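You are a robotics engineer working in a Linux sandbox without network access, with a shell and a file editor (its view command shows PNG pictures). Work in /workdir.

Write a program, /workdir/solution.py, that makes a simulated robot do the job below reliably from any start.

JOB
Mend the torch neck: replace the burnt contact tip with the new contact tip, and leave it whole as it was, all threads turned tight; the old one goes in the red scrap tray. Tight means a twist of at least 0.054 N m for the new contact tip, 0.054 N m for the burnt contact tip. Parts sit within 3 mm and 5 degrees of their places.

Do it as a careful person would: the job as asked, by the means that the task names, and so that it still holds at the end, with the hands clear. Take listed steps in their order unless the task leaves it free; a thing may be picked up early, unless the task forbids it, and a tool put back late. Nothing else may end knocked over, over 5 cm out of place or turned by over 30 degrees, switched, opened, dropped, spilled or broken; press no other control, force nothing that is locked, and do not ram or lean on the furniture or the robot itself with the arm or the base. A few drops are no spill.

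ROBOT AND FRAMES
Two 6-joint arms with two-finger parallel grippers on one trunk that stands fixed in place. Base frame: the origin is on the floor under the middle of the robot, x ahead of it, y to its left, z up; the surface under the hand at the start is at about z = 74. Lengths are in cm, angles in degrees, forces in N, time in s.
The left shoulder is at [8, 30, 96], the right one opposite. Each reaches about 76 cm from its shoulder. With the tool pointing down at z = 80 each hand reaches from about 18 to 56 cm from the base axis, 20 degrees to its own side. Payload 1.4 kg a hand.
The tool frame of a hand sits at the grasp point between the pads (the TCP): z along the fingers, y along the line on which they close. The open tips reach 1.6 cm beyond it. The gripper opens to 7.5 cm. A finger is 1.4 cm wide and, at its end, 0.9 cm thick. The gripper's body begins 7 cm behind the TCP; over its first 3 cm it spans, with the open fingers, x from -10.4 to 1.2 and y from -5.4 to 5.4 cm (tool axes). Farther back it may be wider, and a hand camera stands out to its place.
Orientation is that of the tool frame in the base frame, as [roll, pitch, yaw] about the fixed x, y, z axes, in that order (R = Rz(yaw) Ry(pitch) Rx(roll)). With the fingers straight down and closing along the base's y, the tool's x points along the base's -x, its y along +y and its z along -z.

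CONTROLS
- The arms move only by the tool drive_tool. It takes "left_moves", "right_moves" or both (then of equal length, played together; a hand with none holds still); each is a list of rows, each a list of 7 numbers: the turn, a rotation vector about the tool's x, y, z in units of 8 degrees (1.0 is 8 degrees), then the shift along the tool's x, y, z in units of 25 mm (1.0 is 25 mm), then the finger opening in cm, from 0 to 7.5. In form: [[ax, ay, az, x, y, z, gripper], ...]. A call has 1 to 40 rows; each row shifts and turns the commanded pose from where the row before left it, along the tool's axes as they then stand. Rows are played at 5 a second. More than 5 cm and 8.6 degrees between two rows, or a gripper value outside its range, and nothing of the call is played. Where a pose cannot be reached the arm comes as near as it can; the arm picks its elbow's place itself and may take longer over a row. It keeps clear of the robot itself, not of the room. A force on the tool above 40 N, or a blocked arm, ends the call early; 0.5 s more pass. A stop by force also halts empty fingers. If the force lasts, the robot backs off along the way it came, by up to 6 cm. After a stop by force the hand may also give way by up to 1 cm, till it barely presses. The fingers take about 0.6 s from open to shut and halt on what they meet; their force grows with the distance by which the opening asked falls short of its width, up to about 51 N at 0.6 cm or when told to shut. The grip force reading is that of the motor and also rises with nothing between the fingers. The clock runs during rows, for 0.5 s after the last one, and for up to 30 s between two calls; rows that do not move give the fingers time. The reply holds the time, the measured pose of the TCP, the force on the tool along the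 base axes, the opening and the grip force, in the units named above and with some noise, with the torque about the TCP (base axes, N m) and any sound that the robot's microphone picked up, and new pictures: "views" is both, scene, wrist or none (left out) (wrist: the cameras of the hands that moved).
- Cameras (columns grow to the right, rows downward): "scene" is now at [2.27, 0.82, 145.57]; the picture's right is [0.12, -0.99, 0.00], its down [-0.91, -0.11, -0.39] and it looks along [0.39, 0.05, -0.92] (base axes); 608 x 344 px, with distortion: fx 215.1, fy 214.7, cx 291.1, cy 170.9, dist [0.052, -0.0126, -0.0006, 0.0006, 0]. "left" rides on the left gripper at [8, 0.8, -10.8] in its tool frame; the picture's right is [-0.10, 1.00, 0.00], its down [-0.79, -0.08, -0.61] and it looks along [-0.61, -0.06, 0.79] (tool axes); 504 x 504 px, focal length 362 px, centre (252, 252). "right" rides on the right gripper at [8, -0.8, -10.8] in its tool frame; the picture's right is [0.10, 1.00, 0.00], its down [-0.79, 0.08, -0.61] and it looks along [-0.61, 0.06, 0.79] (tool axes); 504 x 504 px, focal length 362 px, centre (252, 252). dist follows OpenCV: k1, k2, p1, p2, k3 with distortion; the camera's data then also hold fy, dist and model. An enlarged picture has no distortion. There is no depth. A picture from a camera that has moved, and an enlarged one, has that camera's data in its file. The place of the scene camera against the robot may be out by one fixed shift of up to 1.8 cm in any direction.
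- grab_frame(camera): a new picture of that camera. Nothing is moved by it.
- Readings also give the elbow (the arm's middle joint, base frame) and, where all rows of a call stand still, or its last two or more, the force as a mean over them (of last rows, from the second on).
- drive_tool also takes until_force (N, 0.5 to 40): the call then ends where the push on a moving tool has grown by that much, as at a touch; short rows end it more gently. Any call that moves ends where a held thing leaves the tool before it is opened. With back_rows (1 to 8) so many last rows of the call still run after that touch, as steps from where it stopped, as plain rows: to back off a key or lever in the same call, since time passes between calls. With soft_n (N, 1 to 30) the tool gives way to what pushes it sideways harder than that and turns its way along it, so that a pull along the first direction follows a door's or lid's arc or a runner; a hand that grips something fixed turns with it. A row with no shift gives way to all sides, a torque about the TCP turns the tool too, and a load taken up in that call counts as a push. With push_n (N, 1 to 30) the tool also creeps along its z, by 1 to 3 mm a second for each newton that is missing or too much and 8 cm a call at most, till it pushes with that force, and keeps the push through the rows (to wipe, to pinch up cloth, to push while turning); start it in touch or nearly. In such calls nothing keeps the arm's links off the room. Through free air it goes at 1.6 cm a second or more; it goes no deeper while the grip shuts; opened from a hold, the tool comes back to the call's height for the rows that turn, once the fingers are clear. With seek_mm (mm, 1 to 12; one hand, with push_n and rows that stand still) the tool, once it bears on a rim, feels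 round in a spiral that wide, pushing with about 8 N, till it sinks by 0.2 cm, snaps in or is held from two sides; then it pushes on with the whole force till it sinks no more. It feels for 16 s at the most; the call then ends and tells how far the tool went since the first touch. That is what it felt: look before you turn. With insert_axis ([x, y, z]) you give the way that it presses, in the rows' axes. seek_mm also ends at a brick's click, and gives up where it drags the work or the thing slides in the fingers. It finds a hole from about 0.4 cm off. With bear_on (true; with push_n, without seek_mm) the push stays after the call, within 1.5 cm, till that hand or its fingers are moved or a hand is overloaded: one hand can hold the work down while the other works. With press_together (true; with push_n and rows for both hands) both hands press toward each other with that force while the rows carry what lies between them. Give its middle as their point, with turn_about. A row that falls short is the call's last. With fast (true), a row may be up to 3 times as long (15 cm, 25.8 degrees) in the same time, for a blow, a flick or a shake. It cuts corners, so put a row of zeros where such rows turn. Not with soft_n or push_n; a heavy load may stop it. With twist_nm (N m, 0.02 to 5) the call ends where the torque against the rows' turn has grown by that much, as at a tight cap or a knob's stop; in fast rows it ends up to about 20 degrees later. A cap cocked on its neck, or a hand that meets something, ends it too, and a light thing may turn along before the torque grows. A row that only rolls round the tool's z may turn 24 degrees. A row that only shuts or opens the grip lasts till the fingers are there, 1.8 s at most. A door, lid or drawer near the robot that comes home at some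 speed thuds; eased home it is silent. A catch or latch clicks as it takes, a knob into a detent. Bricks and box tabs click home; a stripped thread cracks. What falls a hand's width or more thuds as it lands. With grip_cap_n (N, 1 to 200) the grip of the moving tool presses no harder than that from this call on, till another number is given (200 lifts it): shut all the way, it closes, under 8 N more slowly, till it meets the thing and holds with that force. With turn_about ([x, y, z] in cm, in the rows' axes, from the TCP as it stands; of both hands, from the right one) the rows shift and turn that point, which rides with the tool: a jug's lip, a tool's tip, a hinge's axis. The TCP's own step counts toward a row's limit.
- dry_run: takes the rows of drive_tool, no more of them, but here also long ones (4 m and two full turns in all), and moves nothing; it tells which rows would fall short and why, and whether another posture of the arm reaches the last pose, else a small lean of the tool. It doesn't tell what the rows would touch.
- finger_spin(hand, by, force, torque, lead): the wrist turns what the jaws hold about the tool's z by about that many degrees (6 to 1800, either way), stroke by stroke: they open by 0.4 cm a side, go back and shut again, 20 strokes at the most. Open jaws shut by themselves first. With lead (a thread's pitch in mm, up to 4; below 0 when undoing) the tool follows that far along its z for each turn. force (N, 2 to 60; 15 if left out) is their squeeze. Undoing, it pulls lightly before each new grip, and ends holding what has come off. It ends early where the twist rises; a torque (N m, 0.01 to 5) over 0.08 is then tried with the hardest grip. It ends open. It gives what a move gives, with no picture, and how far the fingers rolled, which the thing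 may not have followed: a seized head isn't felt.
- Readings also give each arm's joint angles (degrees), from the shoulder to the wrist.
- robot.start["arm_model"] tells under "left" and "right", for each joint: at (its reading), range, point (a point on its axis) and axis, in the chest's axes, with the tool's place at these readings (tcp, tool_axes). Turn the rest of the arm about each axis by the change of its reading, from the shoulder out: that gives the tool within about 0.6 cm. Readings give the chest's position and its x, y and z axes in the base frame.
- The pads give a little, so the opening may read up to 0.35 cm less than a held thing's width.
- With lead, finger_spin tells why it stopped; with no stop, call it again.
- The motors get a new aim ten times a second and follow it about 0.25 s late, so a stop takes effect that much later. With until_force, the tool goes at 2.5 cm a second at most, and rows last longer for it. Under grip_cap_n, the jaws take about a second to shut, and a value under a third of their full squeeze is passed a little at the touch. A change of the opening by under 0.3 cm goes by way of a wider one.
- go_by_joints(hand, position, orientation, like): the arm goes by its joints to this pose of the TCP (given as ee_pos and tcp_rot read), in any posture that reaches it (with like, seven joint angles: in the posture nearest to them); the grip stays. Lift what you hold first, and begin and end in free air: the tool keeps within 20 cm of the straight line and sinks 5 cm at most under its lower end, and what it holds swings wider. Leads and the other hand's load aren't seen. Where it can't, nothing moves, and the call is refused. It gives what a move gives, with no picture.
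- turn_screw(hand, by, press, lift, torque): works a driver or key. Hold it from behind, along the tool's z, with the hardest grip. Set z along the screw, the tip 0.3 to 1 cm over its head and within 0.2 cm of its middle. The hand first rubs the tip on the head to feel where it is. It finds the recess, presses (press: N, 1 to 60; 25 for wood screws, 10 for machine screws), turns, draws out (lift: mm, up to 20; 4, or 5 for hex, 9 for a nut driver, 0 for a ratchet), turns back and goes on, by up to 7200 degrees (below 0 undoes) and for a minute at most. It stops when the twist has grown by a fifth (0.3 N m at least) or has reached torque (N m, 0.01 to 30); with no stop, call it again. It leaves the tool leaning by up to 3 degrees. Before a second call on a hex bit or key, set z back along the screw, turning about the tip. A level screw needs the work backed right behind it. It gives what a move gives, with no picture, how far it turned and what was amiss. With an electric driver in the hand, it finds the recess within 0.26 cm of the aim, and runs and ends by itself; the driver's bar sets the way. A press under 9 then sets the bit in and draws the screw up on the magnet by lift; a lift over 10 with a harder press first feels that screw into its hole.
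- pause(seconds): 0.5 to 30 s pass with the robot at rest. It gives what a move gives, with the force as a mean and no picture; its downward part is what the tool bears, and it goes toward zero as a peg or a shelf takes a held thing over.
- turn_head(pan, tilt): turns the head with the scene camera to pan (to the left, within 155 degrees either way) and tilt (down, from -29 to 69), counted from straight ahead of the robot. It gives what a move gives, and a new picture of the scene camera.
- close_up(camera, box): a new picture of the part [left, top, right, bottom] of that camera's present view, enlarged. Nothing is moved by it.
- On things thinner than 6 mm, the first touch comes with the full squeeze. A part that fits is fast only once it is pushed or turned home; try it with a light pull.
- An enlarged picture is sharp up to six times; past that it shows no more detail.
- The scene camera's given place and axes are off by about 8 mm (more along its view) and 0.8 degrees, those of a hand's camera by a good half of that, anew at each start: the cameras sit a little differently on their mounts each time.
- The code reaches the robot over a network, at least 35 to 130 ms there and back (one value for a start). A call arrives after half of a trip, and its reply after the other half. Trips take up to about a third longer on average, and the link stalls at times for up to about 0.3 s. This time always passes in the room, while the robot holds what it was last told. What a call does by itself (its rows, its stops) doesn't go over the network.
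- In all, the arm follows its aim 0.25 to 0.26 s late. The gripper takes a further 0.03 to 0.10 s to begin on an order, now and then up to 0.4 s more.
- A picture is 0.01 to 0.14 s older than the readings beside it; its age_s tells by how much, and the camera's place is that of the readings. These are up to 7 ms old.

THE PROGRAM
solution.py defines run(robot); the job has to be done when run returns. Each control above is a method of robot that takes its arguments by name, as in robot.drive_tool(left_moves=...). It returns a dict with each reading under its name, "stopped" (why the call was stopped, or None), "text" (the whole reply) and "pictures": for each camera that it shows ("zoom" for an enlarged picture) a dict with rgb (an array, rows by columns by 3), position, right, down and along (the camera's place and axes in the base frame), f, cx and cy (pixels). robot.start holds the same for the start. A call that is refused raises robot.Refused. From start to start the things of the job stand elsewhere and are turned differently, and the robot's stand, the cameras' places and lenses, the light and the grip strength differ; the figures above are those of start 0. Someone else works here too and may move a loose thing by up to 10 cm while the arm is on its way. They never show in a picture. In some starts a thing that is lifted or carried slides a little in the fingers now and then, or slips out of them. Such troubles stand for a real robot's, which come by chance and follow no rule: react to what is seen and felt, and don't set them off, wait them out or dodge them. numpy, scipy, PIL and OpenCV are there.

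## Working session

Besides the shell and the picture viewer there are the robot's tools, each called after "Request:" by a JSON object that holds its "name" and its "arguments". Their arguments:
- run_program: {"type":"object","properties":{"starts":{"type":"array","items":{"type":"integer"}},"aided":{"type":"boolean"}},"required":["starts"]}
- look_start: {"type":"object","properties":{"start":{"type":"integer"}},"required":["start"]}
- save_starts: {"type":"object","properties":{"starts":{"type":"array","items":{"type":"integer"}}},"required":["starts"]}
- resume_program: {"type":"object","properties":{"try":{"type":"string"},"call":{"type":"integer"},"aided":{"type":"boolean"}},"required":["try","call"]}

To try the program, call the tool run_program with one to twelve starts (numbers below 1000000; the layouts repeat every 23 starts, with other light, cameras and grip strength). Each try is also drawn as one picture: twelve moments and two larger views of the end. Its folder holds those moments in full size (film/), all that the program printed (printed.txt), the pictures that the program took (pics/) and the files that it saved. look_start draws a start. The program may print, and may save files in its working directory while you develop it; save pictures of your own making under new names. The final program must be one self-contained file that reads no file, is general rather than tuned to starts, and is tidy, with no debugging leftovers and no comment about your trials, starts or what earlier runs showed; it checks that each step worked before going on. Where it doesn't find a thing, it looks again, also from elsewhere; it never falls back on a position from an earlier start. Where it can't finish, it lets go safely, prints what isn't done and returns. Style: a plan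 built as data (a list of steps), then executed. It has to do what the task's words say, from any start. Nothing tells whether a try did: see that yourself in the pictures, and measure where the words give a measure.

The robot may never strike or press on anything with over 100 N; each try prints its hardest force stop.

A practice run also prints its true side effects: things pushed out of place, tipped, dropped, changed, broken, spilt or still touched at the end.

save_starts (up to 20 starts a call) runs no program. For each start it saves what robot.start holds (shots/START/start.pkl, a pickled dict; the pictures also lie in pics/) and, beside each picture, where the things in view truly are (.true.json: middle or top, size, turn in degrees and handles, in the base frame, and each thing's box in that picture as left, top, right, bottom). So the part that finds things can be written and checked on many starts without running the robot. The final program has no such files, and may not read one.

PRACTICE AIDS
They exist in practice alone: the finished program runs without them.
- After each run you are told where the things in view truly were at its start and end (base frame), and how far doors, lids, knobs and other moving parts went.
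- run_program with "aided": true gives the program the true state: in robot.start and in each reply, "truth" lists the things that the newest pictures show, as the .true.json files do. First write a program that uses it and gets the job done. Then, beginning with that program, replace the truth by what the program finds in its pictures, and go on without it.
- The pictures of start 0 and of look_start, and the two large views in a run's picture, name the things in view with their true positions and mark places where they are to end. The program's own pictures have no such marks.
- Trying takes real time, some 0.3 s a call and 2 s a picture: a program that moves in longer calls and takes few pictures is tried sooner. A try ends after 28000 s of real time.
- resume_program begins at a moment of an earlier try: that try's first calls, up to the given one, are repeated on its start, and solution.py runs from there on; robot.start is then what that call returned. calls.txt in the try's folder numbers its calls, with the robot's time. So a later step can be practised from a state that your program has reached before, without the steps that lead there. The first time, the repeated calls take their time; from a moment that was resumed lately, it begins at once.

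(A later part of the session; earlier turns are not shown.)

```bash
cd /workdir; cat src/e_hand.py
```

```text
# ---------------------------------------------------------------- the hand

HELD = np.array([0.0, 0.0, 1.0])    # the point between the pads through which a gripped part's axis runs
HOVER = 8.0                         # how far behind a grip the hand stops to look
CLEAR_VIEW = 0.62                   # a sighting of more than this quality is a sure one
# A fingertip and the edges of its outline, in the tool's frame with y counted outward from the pad.
FINGERTIP = np.array([0.68, 0.16, 1.42])
FINGER_EDGES = [((0.54, 0.005, 1.52), (-0.06, 0.005, 1.52), 12), ((0.64, 0.295, 1.29), (0.64, 0.46, 0.44), 12),
                ((0.68, 0.12, 1.415), (0.68, 0.22, 1.415), 7), ((0.65, 0.02, 1.39), (0.65, 0.07, 1.39), 4)]
# The wrist's motors don't roll with the tool: their centre in the tool's frame, and points on them (ahead, aside, up).
WRIST_CENTRE = np.array([-4.4, 0.0, -16.6])
WRIST = np.array([(x, *(radius * heading(yaw)[:2])) for yaw in range(0, 360, 20)
                  for x, radius in ((3, 4.3), (5, 4.3), (7, 4.3), (9, 4.3), (9, 2))]
                 + [4.5 * heading(yaw)[[0, 2, 1]] + (0, y, 7.4) for yaw in range(0, 360, 30) for y in (-4, 0, 4)])
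# Views of the neck for the calibration: yaw from the arm's bearing, lean, distance, height over the nozzle's foot.
CALIBRATION_VIEWS = [(0, 20, 5, 13), (-55, 15, 3, 10.5), (-75, 45, 6, 7.5), (-25, 25, 4, 9.6), (0, 45, 6, 7.5),
                     (75, 45, 6, 7.5), (55, 15, 3, 10.5), (25, 8, 3, 10.5), (0, 15, 3, 9.6)]


@functools.lru_cache(maxsize=None)
def hand_points(opening):
    """Points on the fingers, the gripper's body and the camera, in the tool's frame."""
    points = []
    for back in (0.1, 0.8, 1.6, 2.6, 3.6, 4.6, 5.6, 6.6, 7.6):
        for x in np.linspace(-0.7 - 1.18 * back, 0.7, 2 + int(1.2 * back)):
            points += [(x, side * (opening / 2 + y), 1.6 - back) for y in (0, 0.9 + 0.18 * back) for side in (-1, 1)]
    points += itertools.product(np.linspace(-10.4, 1.2, 9), np.linspace(-5.4, 5.4, 9), (-6.5, -10))
    points += [3.5 * heading(yaw) + [-4.4, 0, z] for yaw in range(0, 360, 36) for z in range(-12, -22, -2)]
    points += itertools.product((6.9, 8.6, 10.3), (-2.5, -0.8, 0.8, 2.5), (-9.9, -11.6, -13.3))
    points += itertools.product((2.5, 4, 5.5), (-1.2, 1.2), (-11,))
    return np.array(points, float)


def upright(hold, foot, yaw):
    """The tool pose in which a held part stands upright with its foot at this point."""
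    return pose(turn(UP * math.radians(yaw)), foot) @ np.linalg.inv(hold.frame())


def lean_of(hold):
    """The tool's lean at which a held part is upright."""
    return math.degrees(math.atan2(-hold.axis[0], -hold.axis[2]))


def skew(part, yaw):
    """By how many degrees a lying part's axis is off a yaw."""
    return 0 if part.place.standing() else wrapped(2 * (yaw_of(part.place.axis) - yaw)) / 2


def grip_pose(part, yaw, lean):
    """The tool pose for gripping a part; for a lying one the yaw is drawn onto its axis."""
    lowest = 0.6 * math.cos(math.radians(lean)) + 0.7 * abs(math.sin(math.radians(lean)))
    rise = 0 if part.place.standing() else max(0, lowest + 0.08 - part.shape.radius)
    return tool_pose(part.place.at(part.grip) + rise * UP, yaw + skew(part, yaw), lean, HELD)


class Hand(Arm):
    """An arm that knows the bench: it keeps clear of things, looks at parts, and picks them up."""

    def __init__(self, robot, side, bench):
        super().__init__(robot, side)
        self.bench = bench
        self.part = self.hold = None    # the loose part in the fingers, and its pose in the tool's frame
        self.gripped_at = 0.0           # the yaw at which that part was picked up
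        self.calibrated = False
        outward = 1 if side == "left" else -1
        self.rest_q = self.solve(tool_pose([30, 40 * outward, TABLE + 24], 22 * outward, 20))

    # -- keeping clear of things

    def outline(self):
        points = hand_points(round(self.opening, 1))
        if self.part is None:
            return points
        return np.vstack([points, self.part.shape.hull(self.hold.origin, self.hold.axis)[:, ::3].reshape(-1, 3)])

    def wrist(self, tool):
        centre = apply(tool, WRIST_CENTRE)
        aside = heading(self.bearing(centre) + 90)
        ahead = unit(np.cross(tool[:3, 2], aside))
        return centre + WRIST @ [ahead, aside, np.cross(ahead, aside)]

    def clearance(self, q):
        tool = self.tool(q)
        points = np.vstack([apply(tool, self.outline()), self.wrist(tool)])
        return min(self.bench.distances(points).min(), points[:, 2].min() - TABLE)

    def room(self, tool, opening, skip=()):
        """The hand's clearance in a pose, as a share of what is wanted; little is wanted near the grip."""
        points = np.vstack([apply(tool, hand_points(round(opening, 1))), self.wrist(tool)])
        far = np.linalg.norm(points - apply(tool, HELD), axis=1)
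        gaps = np.minimum(self.bench.distances(points, skip), np.where(far > 4, points[:, 2] - TABLE, np.inf))
        return (gaps / np.minimum(0.3 + 0.12 * far, 1.5)).min()

    def raised(self, q, level):
        """A posture over this one in which all of the hand is above a level; failing that, the same posture."""
        tool = self.tool(q)
        bearing = self.bearing(tool[:3, 3])
        for tilt, out in ((0, 0), (8, 0), (0, 3), (16, 0), (-8, 3), (24, 0), (0, 7), (32, 0), (45, 0), (30, -5)):
            tilted = swung(tool, tool[:3, 3], heading(bearing - 90) * math.radians(tilt))
            lift = level - apply(tilted, self.outline())[:, 2].min()
            if tilt == 0 and lift <= 0:
                break
            found = self.solve(shifted(tilted, max(lift, 0) * UP + out * heading(bearing)), q, margin=2)
            if found is not None:
                return found
        return q

    def route(self, goal, wanted=1.5, pace=1.0):
        """A path to a posture with the wanted clearance, or None: up, over all things, and slowly down;
        if need be, by way of the middle of the reach."""
        wanted = min(wanted, self.clearance(self.q) - 0.3, self.clearance(goal) - 0.3)
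        gap = min(0.3, self.body_gap(self.q) - 0.3)
        middles = [[]] + [[np.array([bearing, 22, 62, 75, 90, 0])] for bearing in ((self.q + goal)[0] / 2, self.q[0], goal[0])]
        for middle, level in itertools.product(middles, TABLE + np.array([8.5, 12, 15.5, 19, 23])):
            stops = [self.q, self.raised(self.q, level), *middle, self.raised(goal, level), goal]
            path = []
            for a, b, share in zip(stops, stops[1:], [pace] * (len(stops) - 2) + [pace / 2]):
                path += [] if a is b else self.sweep(a, b, share) + [b]
            if all(self.clearance(q) > wanted and self.body_gap(q) > gap for q in path):
                return path
        return None

    def travel(self, goal):
        """Go to a posture; a hand that is hemmed in creeps out with less clearance."""
        path = self.route(goal) or self.route(goal, 0.7, 0.5) or self.route(goal, 0.3, 0.3)
        if path is None:
            raise Trouble("the %s hand has no free way" % self.side)
        self.follow(path)

    def go(self, tool):
        goal = self.solve(tool)
        if goal is None:
            raise Trouble("a place is out of the %s arm's reach" % self.side)
        self.travel(goal)

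    def resting(self):
        return np.abs(self.q - self.rest_q).max() < 5

    def rest(self):
        if not self.resting():
            self.travel(self.rest_q)

    def widest_turn(self, poses, most, opening, aside=0):
        """The widest span of yaws, up to `most` degrees, in which the hand can take all of `poses(yaw)`; or None.
        Its middle is to be about `aside` degrees off the arm's bearing."""
        best = self.bearing(poses(0)[0][:3, 3]) + aside

        @functools.lru_cache(maxsize=None)
        def works(yaw):
            tools = poses(best + yaw)
            return all(self.room(tool, opening) > 0.6 and self.solve(tool, margin=4) is not None for tool in tools)
        for span in range(most, -1, -20):
            for middle in sorted(range(-120, 121, 10), key=abs):
                if all(works(yaw) for yaw in range(middle - span // 2, middle + span // 2 + 1, 10)):
                    return best + middle - span // 2, best + middle + span // 2
        return None

    # -- looking

    def look_from(self, point, yaw, lean):
        """Bring the hand to a point, with as little more than this lean as its reach allows; whether it could be done."""
        goals = (self.solve(tool_pose(point, yaw, lean + more)) for more in range(0, 41, 5))
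        goal = next((goal for goal in goals if goal is not None and self.clearance(goal) > 1.0), None)
        path = None if goal is None else self.route(goal)
        if path is not None:
            self.follow(path)
        return path is not None

    def hidden(self, points):
        """Which points, in the hand camera's frame, the gripper hides."""
        share = np.linspace(0.01, 0.7, 70)[:, None]
        x, y, z = np.moveaxis(apply(self.eye(), points[:, None] * (1 - share)), -1, 0)
        back, out = 1.65 - z, np.abs(y) - self.opening / 2
        finger = (back > 0) & (out > 0.04) & (out < 0.4 + 0.25 * back) & (x < 0.75) & (x > -0.7 - 1.18 * back)
        return (finger | ((z < -5.8) & (x < 1.3) & (np.abs(y) < 5.5))).any(1)

    def sight(self, shape, colour, guess, reach, doubt, frame=None):
        """Find a part within `reach` cm and about `doubt` degrees of a guess, or None. Both are in the
        room's frame, unless the camera's pose in another frame is given."""
        frame = self.camera() if frame is None else frame
        guess = guess.moved(np.linalg.inv(frame))
        origin = guess.origin
        if reach > 0.8:
            picture = self.snap()
            origin, score = match(shape, picture, colour(picture), origin, guess.axis, reach)
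            if score < 0.25:
                return None
        picture = self.zoom(shape.hull(origin, guess.axis))
        origin, score = match(shape, picture, colour(picture), origin, guess.axis, 0.8)
        found = fit(shape, picture, origin, guess.axis, doubt, self.hidden)
        note("sight", arm=self, picture=picture, found=found, shape=shape, guess=guess, score=score)
        return found.moved(frame) if found.quality > 0.45 and score > 0.15 else None

    def examine(self, part, around, reach):
        """Look for a part, standing or lying, within `reach` cm of a point; its pose in the room, or None."""
        for guesses in self.bench.candidates(part, self.snap())[:3]:
            if np.linalg.norm((guesses[0].at(part.shape.middle) - around)[:2]) > reach:
                continue
            lying = [guess for guess in guesses if not guess.standing()]
            turned = [guess for guess in lying if guess.axis @ lying[0].axis < 0]
            chosen = [guess for guess in guesses if guess.standing() or guess in lying[:1] + turned[:1]]
            seen = [guess.moved(np.linalg.inv(self.camera())) for guess in chosen]
            picture = self.zoom([part.shape.hull(guess.origin, guess.axis) for guess in seen], 6)
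            colour, best = part.colour(picture), Sighting(around, UP, 0.45)
            for guess, start in zip(chosen, seen):
                origin = match(part.shape, picture, colour, start.origin, start.axis, 1.0)[0]
                found = fit(part.shape, picture, origin, start.axis, 2 if guess.standing() else 6, self.hidden)
                note("sight", arm=self, picture=picture, found=found, shape=part.shape, guess=start, score=guess.quality)
                found = found.moved(self.camera())
                middle = found.at(part.shape.middle)
                rise, along = (middle - guess.at(part.shape.middle))[2], middle - self.camera()[:3, 3]
                if not -0.9 < rise < 1.7:    # a part that merges with its shadow seems nearer than it is
                    middle = middle - along * rise / along[2]
                    found = Sighting(middle - part.shape.middle * guess.axis, guess.axis, min(found.quality, CLEAR_VIEW))
                if found.quality > best.quality and abs(rise) < 3.5:
                    best = found
                if best.quality > 0.72:
                    break
            if best.quality > 0.45:
                return best
        return None

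    def check_hold(self):
        """See how the held part sits in the fingers now; whether it could be made out."""
        shape, middle = self.part.shape, self.hold.at(self.part.grip)
        for reach, swing in ((0.8, 0), (2.5, 0), (2.5, 20), (2.5, -20), (2.5, 40), (2.5, -40)):
            self.feel()
            guess = self.hold.moved(swung(np.eye(4), middle, [0, math.radians(swing), 0]))
            found = self.sight(shape, self.part.colour, guess, reach, 10, self.eye())
            if found is not None and abs(found.at(self.part.grip)[1]) < 0.4:
                self.hold = found
                return True
        return False

    def feel(self):
        """Make sure that the held part is still between the pads."""
        if self.opening < 0.5:
            name, self.part = self.part.name, None
            raise Trouble("the %s slipped out of the fingers" % name)

    # -- calibration

    def watch_fingertips(self, evidence):
        """Each fingertip of the open hand in the tool's frame, and the ray along which the hand camera sees it.
        The evidence adds up from view to view, since only what lies behind the fingers changes."""
        fingertips = []
        for side in (-1, 1):
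            in_tool = pose(np.diag([1, side, 1]), [0, side * 3.75, 0])
            finger = np.linalg.inv(self.mount) @ in_tool
            picture = self.zoom(apply(finger, FINGERTIP), most=4.5)
            down, right = np.gradient(cv2.GaussianBlur(picture["rgb"].astype(np.float32), (0, 0), 1.1), axis=(0, 1))
            size = len(down)
            for a, b, count in FINGER_EDGES:
                points = pixel(picture, apply(finger, np.linspace(a, b, count))) - pixel(picture, apply(finger, FINGERTIP))
                x, y = unit(points[-1] - points[0]).tolist()
                edge = np.linalg.norm(down * x - right * y, axis=2) - np.linalg.norm(right * x + down * y, axis=2)
                edge = np.pad(np.log1p(np.maximum(edge, 0) / 2), size)
                for column, row in np.rint(points).astype(int) + size:
                    evidence[side] += edge[row:row + size, column:column + size]
            at = np.unravel_index(np.argmax(evidence[side]), (size, size))
            note("fingertip", side_=side, at=at, top=evidence[side].max())
            fingertips.append((apply(in_tool, FINGERTIP), ray(picture, at[::-1])))
        return fingertips

    def fit_errors(self, views, fingertips, shape):
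        """Fit the arm's errors to its views of the upright neck and of its own fingertips.
        Returns by how many times their usual error each view and the worse fingertip miss."""
        def misses(errors):
            eye, out = self.eye(errors), []
            for q, slack, seen in views:
                found = seen.moved(self.tool(q, slack, errors) @ eye)
                out.append((found.at(shape.middle) - self.bench.neck - shape.middle * UP) / 0.08)
                out.append(np.degrees(found.axis[:2]) / (0.3 if shape is NOZZLE else 1.0))
            for end, direction in fingertips:
                end = apply(np.linalg.inv(eye), end)
                out.append((end[:2] - direction[:2] * end[2]) / 0.015)
            return np.concatenate(out + [errors / ERROR_SIZE])
        result = least_squares(misses, np.zeros(len(ERROR_SIZE)), loss="soft_l1", f_scale=2.0, max_nfev=40)
        self.errors, left = result.x, np.abs(result.fun[:-len(ERROR_SIZE)])
        note("calibrate", errors=result.x, rest=result.fun[:-len(result.x)])
        return left[:-4].reshape(-1, 5).max(1), left[-4:].max()

    def calibrate(self):
        """Look at the neck from all sides, to learn where the hand and its camera truly are."""
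        neck = self.bench.neck
        shape, colour = (NOZZLE, copper) if self.bench.on_neck(self.bench.nozzle) else (HOLDER, brass)
        views, misses, finger_miss, evidence = [], np.zeros(0), 0, {-1: 0, 1: 0}
        self.errors = np.zeros(len(ERROR_SIZE))
        self.fingers(7.5)
        fingertips = self.watch_fingertips(evidence)
        for offset, lean, distance, height in CALIBRATION_VIEWS:
            yaw = self.bearing(neck) + offset
            if not self.look_from(neck + UP * (height if views else max(height, 13)) - distance * heading(yaw), yaw, lean):
                continue
            if len(views) < 4 or finger_miss > 4:
                fingertips = self.watch_fingertips(evidence)
            seen = self.sight(shape, colour, Sighting(neck, UP), 2.5 if views else 7, 8)
            if seen is not None:
                views.append((self.q, self.slack, seen.moved(np.linalg.inv(self.camera()))))
                misses, finger_miss = self.fit_errors(views, fingertips, shape)
        if (misses < 3).sum() < 4 or finger_miss > 8:
            raise Trouble("the %s hand's views of the neck and of its fingers don't agree" % self.side)
        self.calibrated = True

    # -- gripping

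    def grips(self, part, skip):
        """The ways (cost, yaw, lean) in which the hand could grip a part and touch nothing but the parts in `skip`."""
        place, opening = part.place, 2 * part.shape.radius + 2.2
        bearing = self.bearing(part.middle())
        if place.standing():
            choices = itertools.product(bearing + np.arange(-105, 106, 15), (15, 22, 30, 38, 45, 52))
        else:
            choices = itertools.product(yaw_of(place.axis) + np.array([0, 180]), (-28, -15, 0, 15, 30, 40, 50))
        for yaw, lean in choices:
            tool = grip_pose(part, yaw, lean)
            room = min(self.room(backed(tool, back), opening, skip) for back in (0, 2, 4, 6, HOVER))
            for back in (0, HOVER):
                line = np.linspace(part.middle(), apply(backed(tool, back), self.eye()[:3, 3]), 20)[2:]
                room = min(room, 0.6 + self.bench.distances(line, skip).min() / 2)
            held_at = lean if part is self.bench.burnt else lean_of(place.moved(np.linalg.inv(tool)))
            if room > 0.4:
                cost = abs(held_at - 15) / 25 + (held_at < -30) + (wrapped(yaw - bearing) / 70) ** 2
                cost += 2 * sum(hand is self and abs(wrapped(yaw - y)) < 20 and abs(lean - l) < 10 for hand, y, l in part.tried)
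                yield cost + 6 * max(0, 1.3 - room) ** 2, yaw, lean

    def pinches(self, part):
        """The ways (cost, tool pose, opening) in which the hand could get any hold on a part, coming straight down.
        The fingers may close on a lying part at an angle, which turns it."""
        shape, place, bearing = part.shape, part.place, self.bearing(part.middle())
        floor = place.origin[2] if place.standing() else part.middle()[2] - shape.radius
        shares = [0.5] if place.standing() else [0.5, 0.3, 0.7, 0.13, 0.85]
        for share, yaw in itertools.product(shares, bearing + np.arange(-120, 121, 10)):
            point, off = place.at(share * shape.length), math.radians(abs(skew(part, yaw)))
            if off > math.radians(52):
                continue
            opening = min(7.5, (2 * shape.radius + 1.8 * math.sin(off)) / math.cos(off) + 1.5)
            for lean, roll in itertools.product((-28, -15, 0, 15, 28, 40), (0, -12, 12)):
                tool = swung(tool_pose(point, yaw, lean, HELD), point, heading(yaw) * math.radians(roll))
                rise = max(0, floor + 0.15 - apply(tool, hand_points(round(opening, 1))[:8])[:, 2].min())
                tool = shifted(tool, rise * UP)
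                room = self.room(tool, opening) if rise < 0.55 else 0
                if room > 0.45 and self.room(shifted(tool, 2 * UP), opening) > 0.45:
                    cost = 2 * off ** 2 + 3 * abs(share - 0.5) + abs(roll) / 20 + rise
                    yield cost + 8 * max(0, 1.1 - room) ** 2, tool, opening

    def can_slide(self, part, tool, opening, shift):
        """Whether the hand can come down to a pose, slide a part by a shift, and draw back."""
        tools = [shifted(tool, share * shift) for share in (1, 0.75, 0.5, 0.25)]
        tools += [backed(tools[0], 5), shifted(tool, 5 * UP)]
        return all(self.room(t, opening, [part]) > 0.45 for t in tools) and all(self.solve(t) is not None for t in tools[::2])

    def lifted(self, part, tool):
        """Where the hand takes a part that it has gripped."""
        return shifted(tool, 8.5 * UP) if self.bench.on_neck(part) else shifted(backed(tool, 5), 2 * UP)

    def close_in(self, part, yaw, lean):
        """From the hover, bring the fingers round a part, watching it all the way, and shut them."""
        def look():
            found = self.sight(part.shape, part.colour, part.place, 0.8, 2 if part.place.standing() else 6)
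            if found is None:
                raise Trouble("the %s is not where it was" % part.name)
            part.place = found
            return grip_pose(part, yaw, lean)
        tolerance = (0.2, 0.1, 0.2, 2.5, 6) if part.place.standing() else (0.25, 0.15, 0.1, 2.5, 4)
        self.anchor()
        self.slide(backed(grip_pose(part, yaw, lean), 3.5), 0.8)
        self.slide(look(), 0.5)
        for _ in range(3):
            target = look()
            if np.abs(self.miss(target, HELD, tolerance)[0]).max() < 1.3:
                break
            self.settle(target, HELD, tolerance, 4)
        hold = part.place.moved(np.linalg.inv(self.tool()))
        self.fingers(2 * part.shape.radius + 0.7, 2, grip_cap_n=200)
        self.fingers(0)
        self.check_grip(part)
        hold.origin[1] -= hold.at(part.grip)[1]
        self.part, self.hold, self.gripped_at = part, hold, self.yaw()

    def check_grip(self, part):
        if abs(self.opening - 2 * part.shape.radius) > 0.5:
            raise Trouble("the fingers did not close on the %s" % part.name)

    def pull(self, height, enough, gently=False):
        """Pull upward with growing force, by aiming up to `height` cm higher; whether the hand rose `enough`.
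        A gentle pull ends as soon as the hand's lag and the force together show that it is held."""
        start, q = self.tool(), self.q
        aims = self.led(self.line(shifted(start, (height - 0.01) * UP), 0.2))
        for last in range(3, len(aims) + 1, 3):
            self.send(aims[last - 3:last] + [aims[last - 1]])
            aimed, rose = 0.2 * last, (self.tool() - start)[2, 3]
            note("pull", aim=round(aimed, 1), rose=round(rose, 2), force=self.force)
            if rose > enough:
                return True
            if gently and aimed - rose - 0.05 * self.force[2] > 0.5 + 0.4 * aimed:
                break
        self.send([q])
        return False

    def comes_free(self):
        """Whether what the fingers hold follows a light pull."""
        return self.pull(1.8, 0.65, gently=True)

    def let_go(self, back=5.0):
        """Open the fingers a little and draw them back from what they held, as far as the arm reaches."""
        self.anchor()
        self.fingers(min(7.5, self.opening + 2.2) if self.grip < 1 else self.grip)
        if self.part is not None:
            self.part.turned += self.yaw() - self.gripped_at
        self.part = None
        tools = [backed(self.tool(), far) for far in np.arange(back, -0.5, -1)]
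        self.slide(next((tool for tool in tools if self.solve(tool, self.q, margin=1) is not None), tools[-1]), 0.8)

    def laid(self, point, yaw, lean):
        """The tool pose in which the held part just touches down, with its middle over a point."""
        tool = tool_pose(point, yaw, lean)
        middle, lowest = apply(tool, self.hold.at(self.part.shape.middle)), apply(tool, self.outline())[:, 2].min()
        return shifted(tool, point - [middle[0], middle[1], lowest])

    def ways_down(self, point, leans, rise, aside=0):
        """The yaws and leans for putting the held part down at a point from `rise` cm over it, the best first.
        The yaw is to be about `aside` degrees off the arm's bearing."""
        choices = itertools.product(range(-90, 91, 15), leans)
        for offset, lean in sorted(choices, key=lambda choice: abs(abs(choice[0]) - aside) + 2 * abs(choice[1] - leans[0])):
            yaw = self.bearing(point) + offset
            tool = self.laid(point, yaw, lean)
            tools = [tool, shifted(tool, 5 * UP), shifted(tool, rise * UP), backed(tool, 5), backed(tool, rise)]
            if all(self.room(t, self.opening + 2) > 0.9 and self.solve(t) is not None for t in tools):
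                yield yaw, lean
```

```bash
cd /workdir; cat src/a_base.py src/b_arm.py
```

```text
import collections
import functools
import itertools
import math

import cv2
import numpy as np
from scipy.ndimage import gaussian_filter1d
from scipy.optimize import least_squares
from scipy.spatial.transform import Rotation

UP = np.array([0.0, 0.0, 1.0])
TABLE = 74.0


class Trouble(Exception):
    """A step did not work out."""


# ---------------------------------------------------------------- geometry

def unit(v):
    return v / np.linalg.norm(v, axis=-1, keepdims=True)


def turn(vector):
    """Rotation matrix of a rotation vector in radians."""
    return cv2.Rodrigues(np.array(vector, float))[0]


def turn_vector(matrix):
    return Rotation.from_matrix(matrix).as_rotvec()


def pose(rotation, position):
    out = np.eye(4)
    out[:3, :3], out[:3, 3] = rotation, position
    return out


def apply(frame, points):
    return np.asarray(points) @ frame[:3, :3].T + frame[:3, 3]


def shifted(frame, shift):
    return pose(frame[:3, :3], frame[:3, 3] + shift)


def swung(frame, pivot, vector):
    """The frame turned about a point of the room."""
    rotation = turn(vector)
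    return pose(rotation @ frame[:3, :3], pivot + rotation @ (frame[:3, 3] - pivot))


def blend(a, b, share):
    rotation = a[:3, :3] @ turn(share * turn_vector(a[:3, :3].T @ b[:3, :3]))
    return pose(rotation, a[:3, 3] + share * (b[:3, 3] - a[:3, 3]))


def heading(yaw):
    return np.array([math.cos(math.radians(yaw)), math.sin(math.radians(yaw)), 0.0])


def yaw_of(vector):
    return math.degrees(math.atan2(vector[1], vector[0]))


def wrapped(degrees):
    return (degrees + 180) % 360 - 180


def flat_pose(point, yaw):
    """A frame that lies on the bench."""
    return pose(turn(UP * math.radians(yaw)), [point[0], point[1], TABLE])


def backed(tool, distance):
    return shifted(tool, -distance * tool[:3, 2])


def tool_pose(point, yaw, lean, held=(0.0, 0.0, 0.0)):
    """Fingers down, leaning toward yaw, with the tool's point `held` at `point`."""
    rotation = turn(UP * math.radians(yaw)) @ turn([0, -math.radians(lean), 0]) @ np.diag([-1.0, 1.0, -1.0])
    return pose(rotation, np.asarray(point) - rotation @ held)


def angle(a, b):
    return math.degrees(math.acos(np.clip(unit(a) @ unit(b), -1, 1)))


def camera_pose(picture):
    axes = np.array([picture["right"], picture["down"], picture["along"]]).T
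    return pose(Rotation.from_matrix(axes).as_matrix(), picture["position"])


def pixel(picture, points):
    """Array indices (column, row) of points given in the camera's frame."""
    flat = points[..., :2] / points[..., 2:]
    k = picture.get("dist", (0, 0))
    r2 = (flat ** 2).sum(-1, keepdims=True)
    flat = flat * (1 + k[0] * r2 + k[1] * r2 ** 2)
    return flat * [picture["f"], picture.get("fy", picture["f"])] + [picture["cx"] - 0.5, picture["cy"] - 0.5]


def ray(picture, pixels):
    """Directions (z = 1) in the camera's frame of pixels of an undistorted picture."""
    flat = (np.asarray(pixels, float) + 0.5 - [picture["cx"], picture["cy"]]) / picture["f"]
    return np.concatenate([flat, np.ones_like(flat[..., :1])], -1)


def ground(picture, pixels, level):
    """Where the rays of pixels meet a level plane."""
    camera = picture["camera"]
    rays = ray(picture, pixels) @ camera[:3, :3].T
    return camera[:3, 3] + rays * (level - camera[2, 3]) / np.minimum(rays[..., 2:], -1e-3)


# ---------------------------------------------------------------- the arm

JOINTS = [0, 1, 3, 4, 5, 6]
FRICTION = np.array([0.4, 1.7, 1.05, 1.1, 1.05, 0.8])    # degrees by which a moving joint trails its aim
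SCATTER = np.array([0.12, 0.3, 0.25, 0.2, 0.18, 0.18])   # degrees by which a short move misses
STIFFNESS = np.array([1.4, 1.4, 1.4, 0.18, 0.18, 0.18])  # N m for each degree by which a joint trails
PLAY = np.array([0.17, 0, 0, 0, 0, 0])                   # degrees of backlash to either side
LONGEST_LEAD = 10.8                                      # how far the commanded pose may lie beyond the hand in a push
# Errors that are calibrated: joint zeros, sag, camera shift, camera turn, shift of the whole arm.
ERROR_SIZE = np.array([2.0] * 6 + [1.5] * 3 + [0.45] * 3 + [0.5] * 3 + [2.0, 2.0, 0.1])
HAND_CORNERS = np.array([(-10.4, y, z) for y in (-5.4, 0, 5.4) for z in (-6.5, -10)]
                        + [(1.2, -5.4, -8), (1.2, 5.4, -8), (10.3, 0, -12), (0, 0, 1.6), (-7.9, 0, -18), (-4.4, 0, -26)])


class Arm:
    """One arm: its kinematics, the calibration of its errors, and moves that make up for friction."""

    def __init__(self, robot, side):
        self.robot, self.side = robot, side
        model = robot.start["arm_model"][side]
        chest = np.array(robot.start["chest position"])
        self.zero = np.array(model["at"])[JOINTS]
        self.limits = np.array(model["range"])[JOINTS]
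        self.points = np.array(model["point"])[JOINTS] + chest
        self.axes = unit(np.array(model["axis"])[JOINTS])
        self.home = pose(Rotation.from_matrix(np.array(model["tool_axes"]).T).as_matrix(), model["tcp"] + chest)
        self.mount = np.linalg.inv(self.home) @ camera_pose(robot.start["pictures"][side])
        self.errors = np.zeros(len(ERROR_SIZE))
        self.lag = np.array([FRICTION, FRICTION])
        self.slack = np.zeros(6)
        self.q = self.zero.copy()
        self.aim = None
        self.grip = 7.5
        self.cast = 1.0
        self.read(robot.start)

    # -- kinematics

    def chain(self, q):
        """Tool pose and Jacobian (per radian) for joint angles."""
        rotation, shift, axes, points = np.eye(3), np.zeros(3), np.empty((6, 3)), np.empty((6, 3))
        for j in range(6):
            axes[j], points[j] = rotation @ self.axes[j], rotation @ self.points[j] + shift
            step = turn(axes[j] * math.radians(q[j] - self.zero[j]))
            rotation, shift = step @ rotation, points[j] + step @ (shift - points[j])
        tool = pose(rotation, shift) @ self.home
        return tool, np.vstack([np.cross(axes, tool[:3, 3] - points).T, axes.T])

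    def invert(self, tool, seed):
        """Joint angles near the seed for a tool pose, or None."""
        q, weight = np.array(seed, float), np.array([1, 1, 1, 20, 20, 20.0])
        for _ in range(30):
            now, jacobian = self.chain(q)
            miss = np.r_[tool[:3, 3] - now[:3, 3], turn_vector(tool[:3, :3] @ now[:3, :3].T)] * weight
            if np.linalg.norm(miss) < 1e-3:
                return q
            jacobian = jacobian * weight[:, None]
            step = np.degrees(np.linalg.solve(jacobian.T @ jacobian + 0.05 * np.eye(6), jacobian.T @ miss))
            q += step * min(1, 20 / np.abs(step).max())
        return None

    def levers(self, q):
        """How much the hand's weight loads the three pitch joints."""
        tool, jacobian = self.chain(q)
        arm = tool[:3, :3] @ [-4.0, 0.0, -11.0]
        return -(jacobian[2] + np.cross(jacobian[3:].T, arm)[:, 2])[1:4] / 30

    def bias(self, q, slack, errors=None):
        """True joint angles less their readings."""
        errors = self.errors if errors is None else errors
        return errors[:6] + np.r_[0, errors[6:9] * self.levers(q), 0, 0] - slack

    def tool(self, q=None, slack=None, errors=None):
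        """Where the tool truly is."""
        q, slack = self.q if q is None else q, self.slack if slack is None else slack
        errors = self.errors if errors is None else errors
        return shifted(self.chain(q + self.bias(q, slack, errors))[0], errors[15:])

    def eye(self, errors=None):
        """The hand camera's true pose in the tool's frame."""
        errors = self.errors if errors is None else errors
        return pose(turn(np.radians(errors[12:15])) @ self.mount[:3, :3], self.mount[:3, 3] + errors[9:12])

    def camera(self):
        return self.tool() @ self.eye()

    def yaw(self):
        return yaw_of(self.tool()[:3, 1]) - 90

    def bearing(self, point):
        return yaw_of(point - self.errors[15:] - self.points[0])

    def reach(self, point):
        return np.linalg.norm((point - self.points[0])[:2])

    def seed(self, tool):
        """Joint angles from which the search for a pose converges."""
        bearing = self.bearing(tool[:3, 3])
        roll = wrapped(yaw_of(tool[:3, 1]) - 90 - bearing)
        return np.array([bearing * self.axes[0][2], 25, 90, 55, 90, roll * self.axes[5][2]])

    def solve(self, tool, seed=None, margin=3.0):
        """Readings at which the tool truly has this pose, well inside the joints' ranges, or None."""
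        true = self.invert(shifted(tool, -self.errors[15:]), self.seed(tool) if seed is None else seed)
        if true is None:
            return None
        q = true - self.bias(true, self.slack)
        q = true - self.bias(q, self.slack)
        inside = (q > self.limits[:, 0] + margin).all() and (q < self.limits[:, 1] - margin).all()
        return q if inside and q[2] > 26 + 2 * margin and self.body_gap(q) > margin - 1.5 else None

    def body_gap(self, q):
        """How far the hand is from the robot's stand, its trunk and the arm's own foot."""
        corners = apply(self.chain(q)[0], HAND_CORNERS)
        x, y, z = corners.T
        foot = np.linalg.norm((corners - self.points[0])[:, :2], axis=1)
        return min(np.maximum(x - 17, z - 90).min(), np.maximum(x - 16.5, np.abs(y) - 15).min(), foot.min() - 8.5, 80 - q[2] / 2)

    # -- talking to the robot

    def read(self, reply):
        side = self.side
        rough = np.array(reply[side + "_joint angles"])[JOINTS]
        rotation = Rotation.from_euler("xyz", reply[side + "_tcp_rot"], degrees=True).as_matrix()
        fine = self.invert(pose(rotation, reply[side + "_ee_pos"]), rough)
        q = rough if fine is None or np.abs(fine - rough).max() > 1 else fine
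        self.slack = np.clip(self.slack + q - self.q, -PLAY, PLAY)
        self.q, self.reply = q, reply
        self.opening = reply[side + "_opening"]
        self.force = np.array(reply[side + "_force"])
        self.moment = np.array(reply[side + "_moment"])

    def anchor(self):
        """Make the commanded pose a known one: the pose that the hand has now."""
        q = np.clip(self.q, self.limits[:, 0] + 1, self.limits[:, 1] - 1)
        tool = self.chain(q)[0]
        euler = Rotation.from_matrix(tool[:3, :3]).as_euler("xyz", degrees=True)
        self.read(self.robot.go_by_joints(hand=self.side, position=tool[:3, 3].tolist(), orientation=euler.tolist()))
        self.aim = q

    def send(self, aims, grip=None, **options):
        """Play joint aims as rows."""
        if self.aim is None:
            self.anchor()
        grips = np.broadcast_to(self.grip if grip is None else grip, len(aims))
        rows, last = [], self.aim
        for aim, opening in zip(aims, grips):
            aim = np.clip(aim, self.limits[:, 0] + 0.5, self.limits[:, 1] - 0.5)
            for count in itertools.count(1):
                tools = [self.chain(last + (aim - last) * k / count)[0] for k in range(count + 1)]
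                steps = [np.linalg.inv(a) @ b for a, b in zip(tools, tools[1:])]
                part = np.array([np.r_[np.degrees(turn_vector(s[:3, :3])) / 8, s[:3, 3] / 2.5, opening] for s in steps])
                if np.linalg.norm(part[:, :3], axis=1).max() < 1.05 and np.linalg.norm(part[:, 3:6], axis=1).max() < 1.9:
                    break
            rows += part.tolist()
            last = aim
        self.aim, self.grip = last, float(grips[-1])
        for first in range(0, len(rows), 40):
            self.drive(rows[first:first + 40], **options)

    def drive(self, rows, **options):
        reply = self.robot.drive_tool(**{self.side + "_moves": rows}, **options)
        self.read(reply)
        if reply["stopped"] or "out of reach" in reply["text"]:
            self.aim = None
            raise Trouble("the %s arm stopped: %s" % (self.side, reply["stopped"] or "out of reach"))

    # -- moves

    def led(self, path):
        """Aims that make the joints follow a path of joint angles in spite of their friction."""
        aims, last, way = [], self.q, np.zeros(6)
        moving = np.ptp([last] + path, axis=0) > 0.7 * SCATTER
        for q in path:
            way = np.clip(way + (q - last) / 0.06, -1, 1) * moving
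            aims.append(q + way * np.where(way > 0, self.lag[0], self.lag[1]))
            last = q
        return aims

    def follow(self, path, grip=None, **options):
        """Run along a path of joint angles and come to rest at its end."""
        aims = self.led(path)
        self.send(aims + [aims[-1]] * 2 + [path[-1]], grip, **options)

    def trace(self, tools):
        """Joint angles along a row of true tool poses."""
        path = [self.q]
        for tool in tools:
            path.append(self.solve(tool, path[-1], margin=0.5))
            if path[-1] is None:
                raise Trouble("a place is out of the %s arm's reach" % self.side)
        return path[1:]

    def line(self, target, step=1.0):
        """Joint angles along the straight way to a true tool pose."""
        start = self.tool()
        far = np.linalg.norm(target[:3, 3] - start[:3, 3])
        swing = np.degrees(np.linalg.norm(turn_vector(start[:3, :3].T @ target[:3, :3])))
        count = max(1, math.ceil(far / step), math.ceil(swing / 4))
        return self.trace(blend(start, target, k / count) for k in range(1, count + 1))

    def arc(self, start, pivot, degrees, rise=0.0):
        """Joint angles for a turn about an upright axis."""
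        count = max(1, math.ceil(abs(degrees) / 5))
        shares = np.arange(1, count + 1) / count
        return self.trace(shifted(swung(start, pivot, UP * math.radians(degrees * s)), UP * rise * s) for s in shares)

    def sweep(self, start, end, pace):
        """Joint angles on the direct way between two postures, at a share of the full pace."""
        far = np.linalg.norm(self.chain(end)[0][:3, 3] - self.chain(start)[0][:3, 3])
        count = max(1, math.ceil(max(np.abs((end - start) / [4, 4, 5, 5, 5, 7]).max(), far / 2) / pace))
        return [start + (end - start) * k / count for k in range(1, count + 1)]

    def slide(self, target, step=1.0, grip=None):
        self.follow(self.line(target, step), grip)

    def motions(self, point, q=None):
        """How a point of the tool moves (a column for each joint, per radian)."""
        tool, jacobian = self.chain(self.q if q is None else q)
        return jacobian[:3] + np.cross(jacobian[3:].T, tool[:3, :3] @ point).T

    def shoulder_way(self, point):
        """How a point of the tool moves when the shoulder alone raises it by 1 cm, and the joints' turn for that."""
        way = self.motions(point)[:, 1]
        return way / way[2], np.eye(6)[1] * math.degrees(1 / way[2])

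    def per_newton(self, point, q):
        """By how much the joints' aims must lead for a point of the tool to push straight down with 1 N."""
        return -self.motions(point, q)[2] / 100 / STIFFNESS

    def hardest_push(self, point, q):
        """How hard a point of the tool can push straight down in a posture."""
        return LONGEST_LEAD / np.linalg.norm(self.chain(q)[1][:3] @ np.radians(self.per_newton(point, q)))

    def bob(self, point, level):
        """Bring a point of the tool to a level by the shoulder alone; friction keeps the other joints still."""
        self.anchor()
        step = self.shoulder_way(point)[1] * (level - apply(self.tool(), point)[2])
        self.follow([self.q + step * share for share in np.linspace(0.2, 1, 5)])

    def miss(self, target, point, tolerance, way=UP):
        """How far a point of the tool and the tool's attitude are from a target, in units of the tolerance
        (tool x, tool y, height, tilt, yaw), and how the joints change that. A miss along `way` is one of height."""
        now, jacobian = self.tool(), self.chain(self.q)[1]
        across = unit(now[:3, 1] * [1, 1, 0])
        scale = np.zeros((6, 6))
        scale[:3, :3] = np.array([np.cross(UP, across), across, UP]) / np.array(tolerance[:3])[:, None]
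        scale[:2, 2] = -scale[:2, :2] @ way[:2]
        scale[3:, 3:] = np.diag(1 / np.radians([tolerance[3], tolerance[3], tolerance[4]]))
        jacobian[:3] = self.motions(point)
        miss = np.r_[apply(target, point) - apply(now, point), turn_vector(target[:3, :3] @ now[:3, :3].T)]
        return scale @ miss, scale @ jacobian * math.pi / 180

    def nudge(self, miss, jacobian):
        """Move those joints that are likely to leave the least miss, and learn their friction.
        Returns whether any move promised a gain."""
        best, step = 0.8 * (miss ** 2).sum(), np.zeros(6)
        for count in range(1, 7):
            for chosen in map(list, itertools.combinations(range(6), count)):
                part = jacobian[:, chosen]
                change = np.linalg.solve(part.T @ part + 0.01 * np.eye(count), part.T @ miss)
                scatter = np.maximum(SCATTER[chosen], 1.6 * SCATTER[chosen] - np.abs(change))
                cost = ((miss - part @ change) ** 2).sum() + ((part * scatter) ** 2).sum()
                if cost < best:
                    best, step = cost, np.zeros(6)
                    step[chosen] = change
        if not step.any():
            return False
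        way = np.sign(step)
        before, goal = self.q, self.q + step + np.abs(way) * (way * PLAY - self.slack)
        aim = goal + way * np.where(way > 0, self.lag[0], self.lag[1])
        self.send([aim] * 3 + [goal])
        for j in np.flatnonzero(way):
            row = int(way[j] < 0)
            trailed = (aim[j] - self.q[j]) * way[j]
            moved = (self.q[j] - before[j]) * way[j] > 0.08
            lag = self.lag[row, j] + (0.4 * (trailed - self.lag[row, j]) if moved else 0.12)
            self.lag[row, j] = np.clip(lag, 0.4 * FRICTION[j], 1.8 * FRICTION[j])
        return True

    def settle(self, target, point, tolerance, tries=6, way=UP):
        """Nudge the joints till the tool is within the tolerance of a target. Returns the miss that is left."""
        self.anchor()
        miss, jacobian = self.miss(target, point, tolerance, way)
        for _ in range(tries):
            if np.abs(miss).max() < 1 or not self.nudge(miss, jacobian):
                break
            miss, jacobian = self.miss(target, point, tolerance, way)
        note("settle", miss=miss * np.array(tolerance)[[0, 1, 2, 3, 3, 4]], tries=_)
        if np.linalg.norm(apply(target, point) - apply(self.tool(), point)) > 1.0:
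            raise Trouble("something holds up the %s hand" % self.side)
        return np.abs(miss).max()

    def fingers(self, opening, rows=4, **options):
        """Set the opening with the arm at rest."""
        if self.aim is None:
            self.anchor()
        self.send([self.aim] * rows, opening, **options)

    # -- pictures

    def snap(self):
        picture = self.robot.grab_frame(camera=self.side)["pictures"][self.side]
        self.cast = colour_cast(picture["rgb"])
        return dict(picture, camera=self.camera(), cast=self.cast)

    def zoom(self, points, border=12, most=6):
        """An enlarged picture that takes in these points, given in the hand camera's frame."""
        view = self.robot.start["pictures"][self.side]
        size, pixels = len(view["rgb"]), pixel(view, np.reshape(points, (-1, 3)))
        low, high = pixels.min(0), pixels.max(0)
        half = int(np.clip((high - low).max() / 2 + border, size / 2 / most, size / 2))
        x, y = np.clip((low + high) / 2, half, size - half).astype(int).tolist()
        reply = self.robot.close_up(camera=self.side, box=[x - half, y - half, x + half, y + half])
        return dict(reply["pictures"]["zoom"], camera=self.camera(), cast=self.cast)
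```

```bash
cd /workdir; ls runs | tail -30; d=$(ls -d runs/047*309*); echo $d; ls $d; sed -n 55,85p $d/calls.txt | cut -c1-260; cat $d/printed.txt | head -20; grep -n "def distances" -A28 src/d_eye.py; grep -n "HEIGHT" src/c_fit.py src/d_eye.py | head -20
```

```text
045_start222
046_start276
046_start277
046_start279
046_start280
046_start281
046_start282
046_start284
046_start285
046_start289
046_start296
046_start297
046_start298
047_start300
047_start301
047_start302
047_start303
047_start304
047_start305
047_start306
047_start307
047_start308
047_start309
047_start310
047_start311
048_start309
049_start309
050_start309
051_start309
052_start309
runs/047_start309
calls.txt
film
film.png
pics
printed.txt
solution.py
55 68.3 s drive_tool
56 69.7 s drive_tool
57 69.8 s close_up
58 71.4 s drive_tool
59 72.9 s drive_tool
60 74.4 s drive_tool
61 75.8 s drive_tool
62 77.1 s drive_tool
63 78.5 s drive_tool
64 80.1 s drive_tool
65 83.3 s drive_tool
66 83.4 s close_up
67 83.8 s grab_frame
68 84.0 s close_up
69 93.3 s drive_tool
70 93.4 s close_up
71 94.6 s go_by_joints
72 99.0 s drive_tool
73 100.5 s pause
74 101.3 s go_by_joints
75 105.9 s drive_tool
76 106.0 s close_up
77 116.0 s drive_tool
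78 116.1 s close_up
79 116.4 s grab_frame
80 116.6 s close_up
81 117.7 s go_by_joints
82 120.1 s drive_tool
83 122.3 s drive_tool
84 123.1 s go_by_joints
85 124.7 s drive_tool
Trouble: the right arm stopped: stopped in row 19 (right hand): the force on the tool passed its limit at 41 N (the readings are from after the stop); the commanded pose is now the measured one
Done: the new tip is tight, the nozzle is on, and the burnt tip is in the scrap tray.
122:    def distances(self, points, skip=()):
123-        """How far each point is from the nearest thing; the bench top itself is left out."""
124-        solids = [(self.fixture, FIXTURE), (self.tray, TRAY_WALLS), (self.leaflet, LEAFLET)]
125-        for part in self.parts:
126-            if part.place is not None and part not in skip:
127-                r = part.shape.radius
128-                solids.append((part.place.frame(), [((-r, -r, -0.2), (r, r, part.shape.length + 0.1), 0.8 * r)]))
129-        known = [box_distances(points, frame, boxes) for frame, boxes in solids if frame is not None]
130-        return functools.reduce(np.minimum, known, np.full(len(points), np.inf))
131-
132-    # -- finding things in a picture
133-
134-    def find_neck(self, picture):
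135-        """The neck is where a copper nozzle stands over the end of a blue plate."""
136-        best, colour, to_camera = 0.35, copper(picture), np.linalg.inv(picture["camera"])
137-        for blob in blobs(plate_blue(picture), 15):
138-            centre, length, width, yaw = rectangle(picture, blob, TABLE + 0.8)
139-            for way in (yaw, yaw + 180) if 9.5 < length < 12.5 and 2.8 < width < 8.7 else ():
140-                foot = centre - 8 * heading(way) + (NECK_HEIGHT - 0.8) * UP
141-                guess = Sighting(foot, UP).moved(to_camera)
142-                origin, score = match(NOZZLE, picture, colour, guess.origin, guess.axis, 3.0)
143-                score -= 0.1 * abs(width - 7.3)
144-                if score > best:
145-                    middle = pixel(picture, origin + NOZZLE.middle * guess.axis)
146-                    best, self.neck = score, ground(picture, middle, foot[2] + NOZZLE.middle) - NOZZLE.middle * UP
147-                    self.fixture = flat_pose(self.neck, way)
148-        note("neck", neck=self.neck, score=best)
149-        return self.neck is not None
150-
src/d_eye.py:32:NECK_HEIGHT = 10.4     # of the nozzle's foot over the bench; the heights below are counted from that foot
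src/d_eye.py:33:MOUTH_HEIGHT = 3.2     # where the holder's threaded bore opens
src/d_eye.py:34:SEAT_HEIGHT = 2.4      # the foot of a tip that is screwed home
src/d_eye.py:35:LOOSE_HEIGHT = 0.5     # the foot of a nozzle that has not been pushed home
src/d_eye.py:140:                foot = centre - 8 * heading(way) + (NECK_HEIGHT - 0.8) * UP
```

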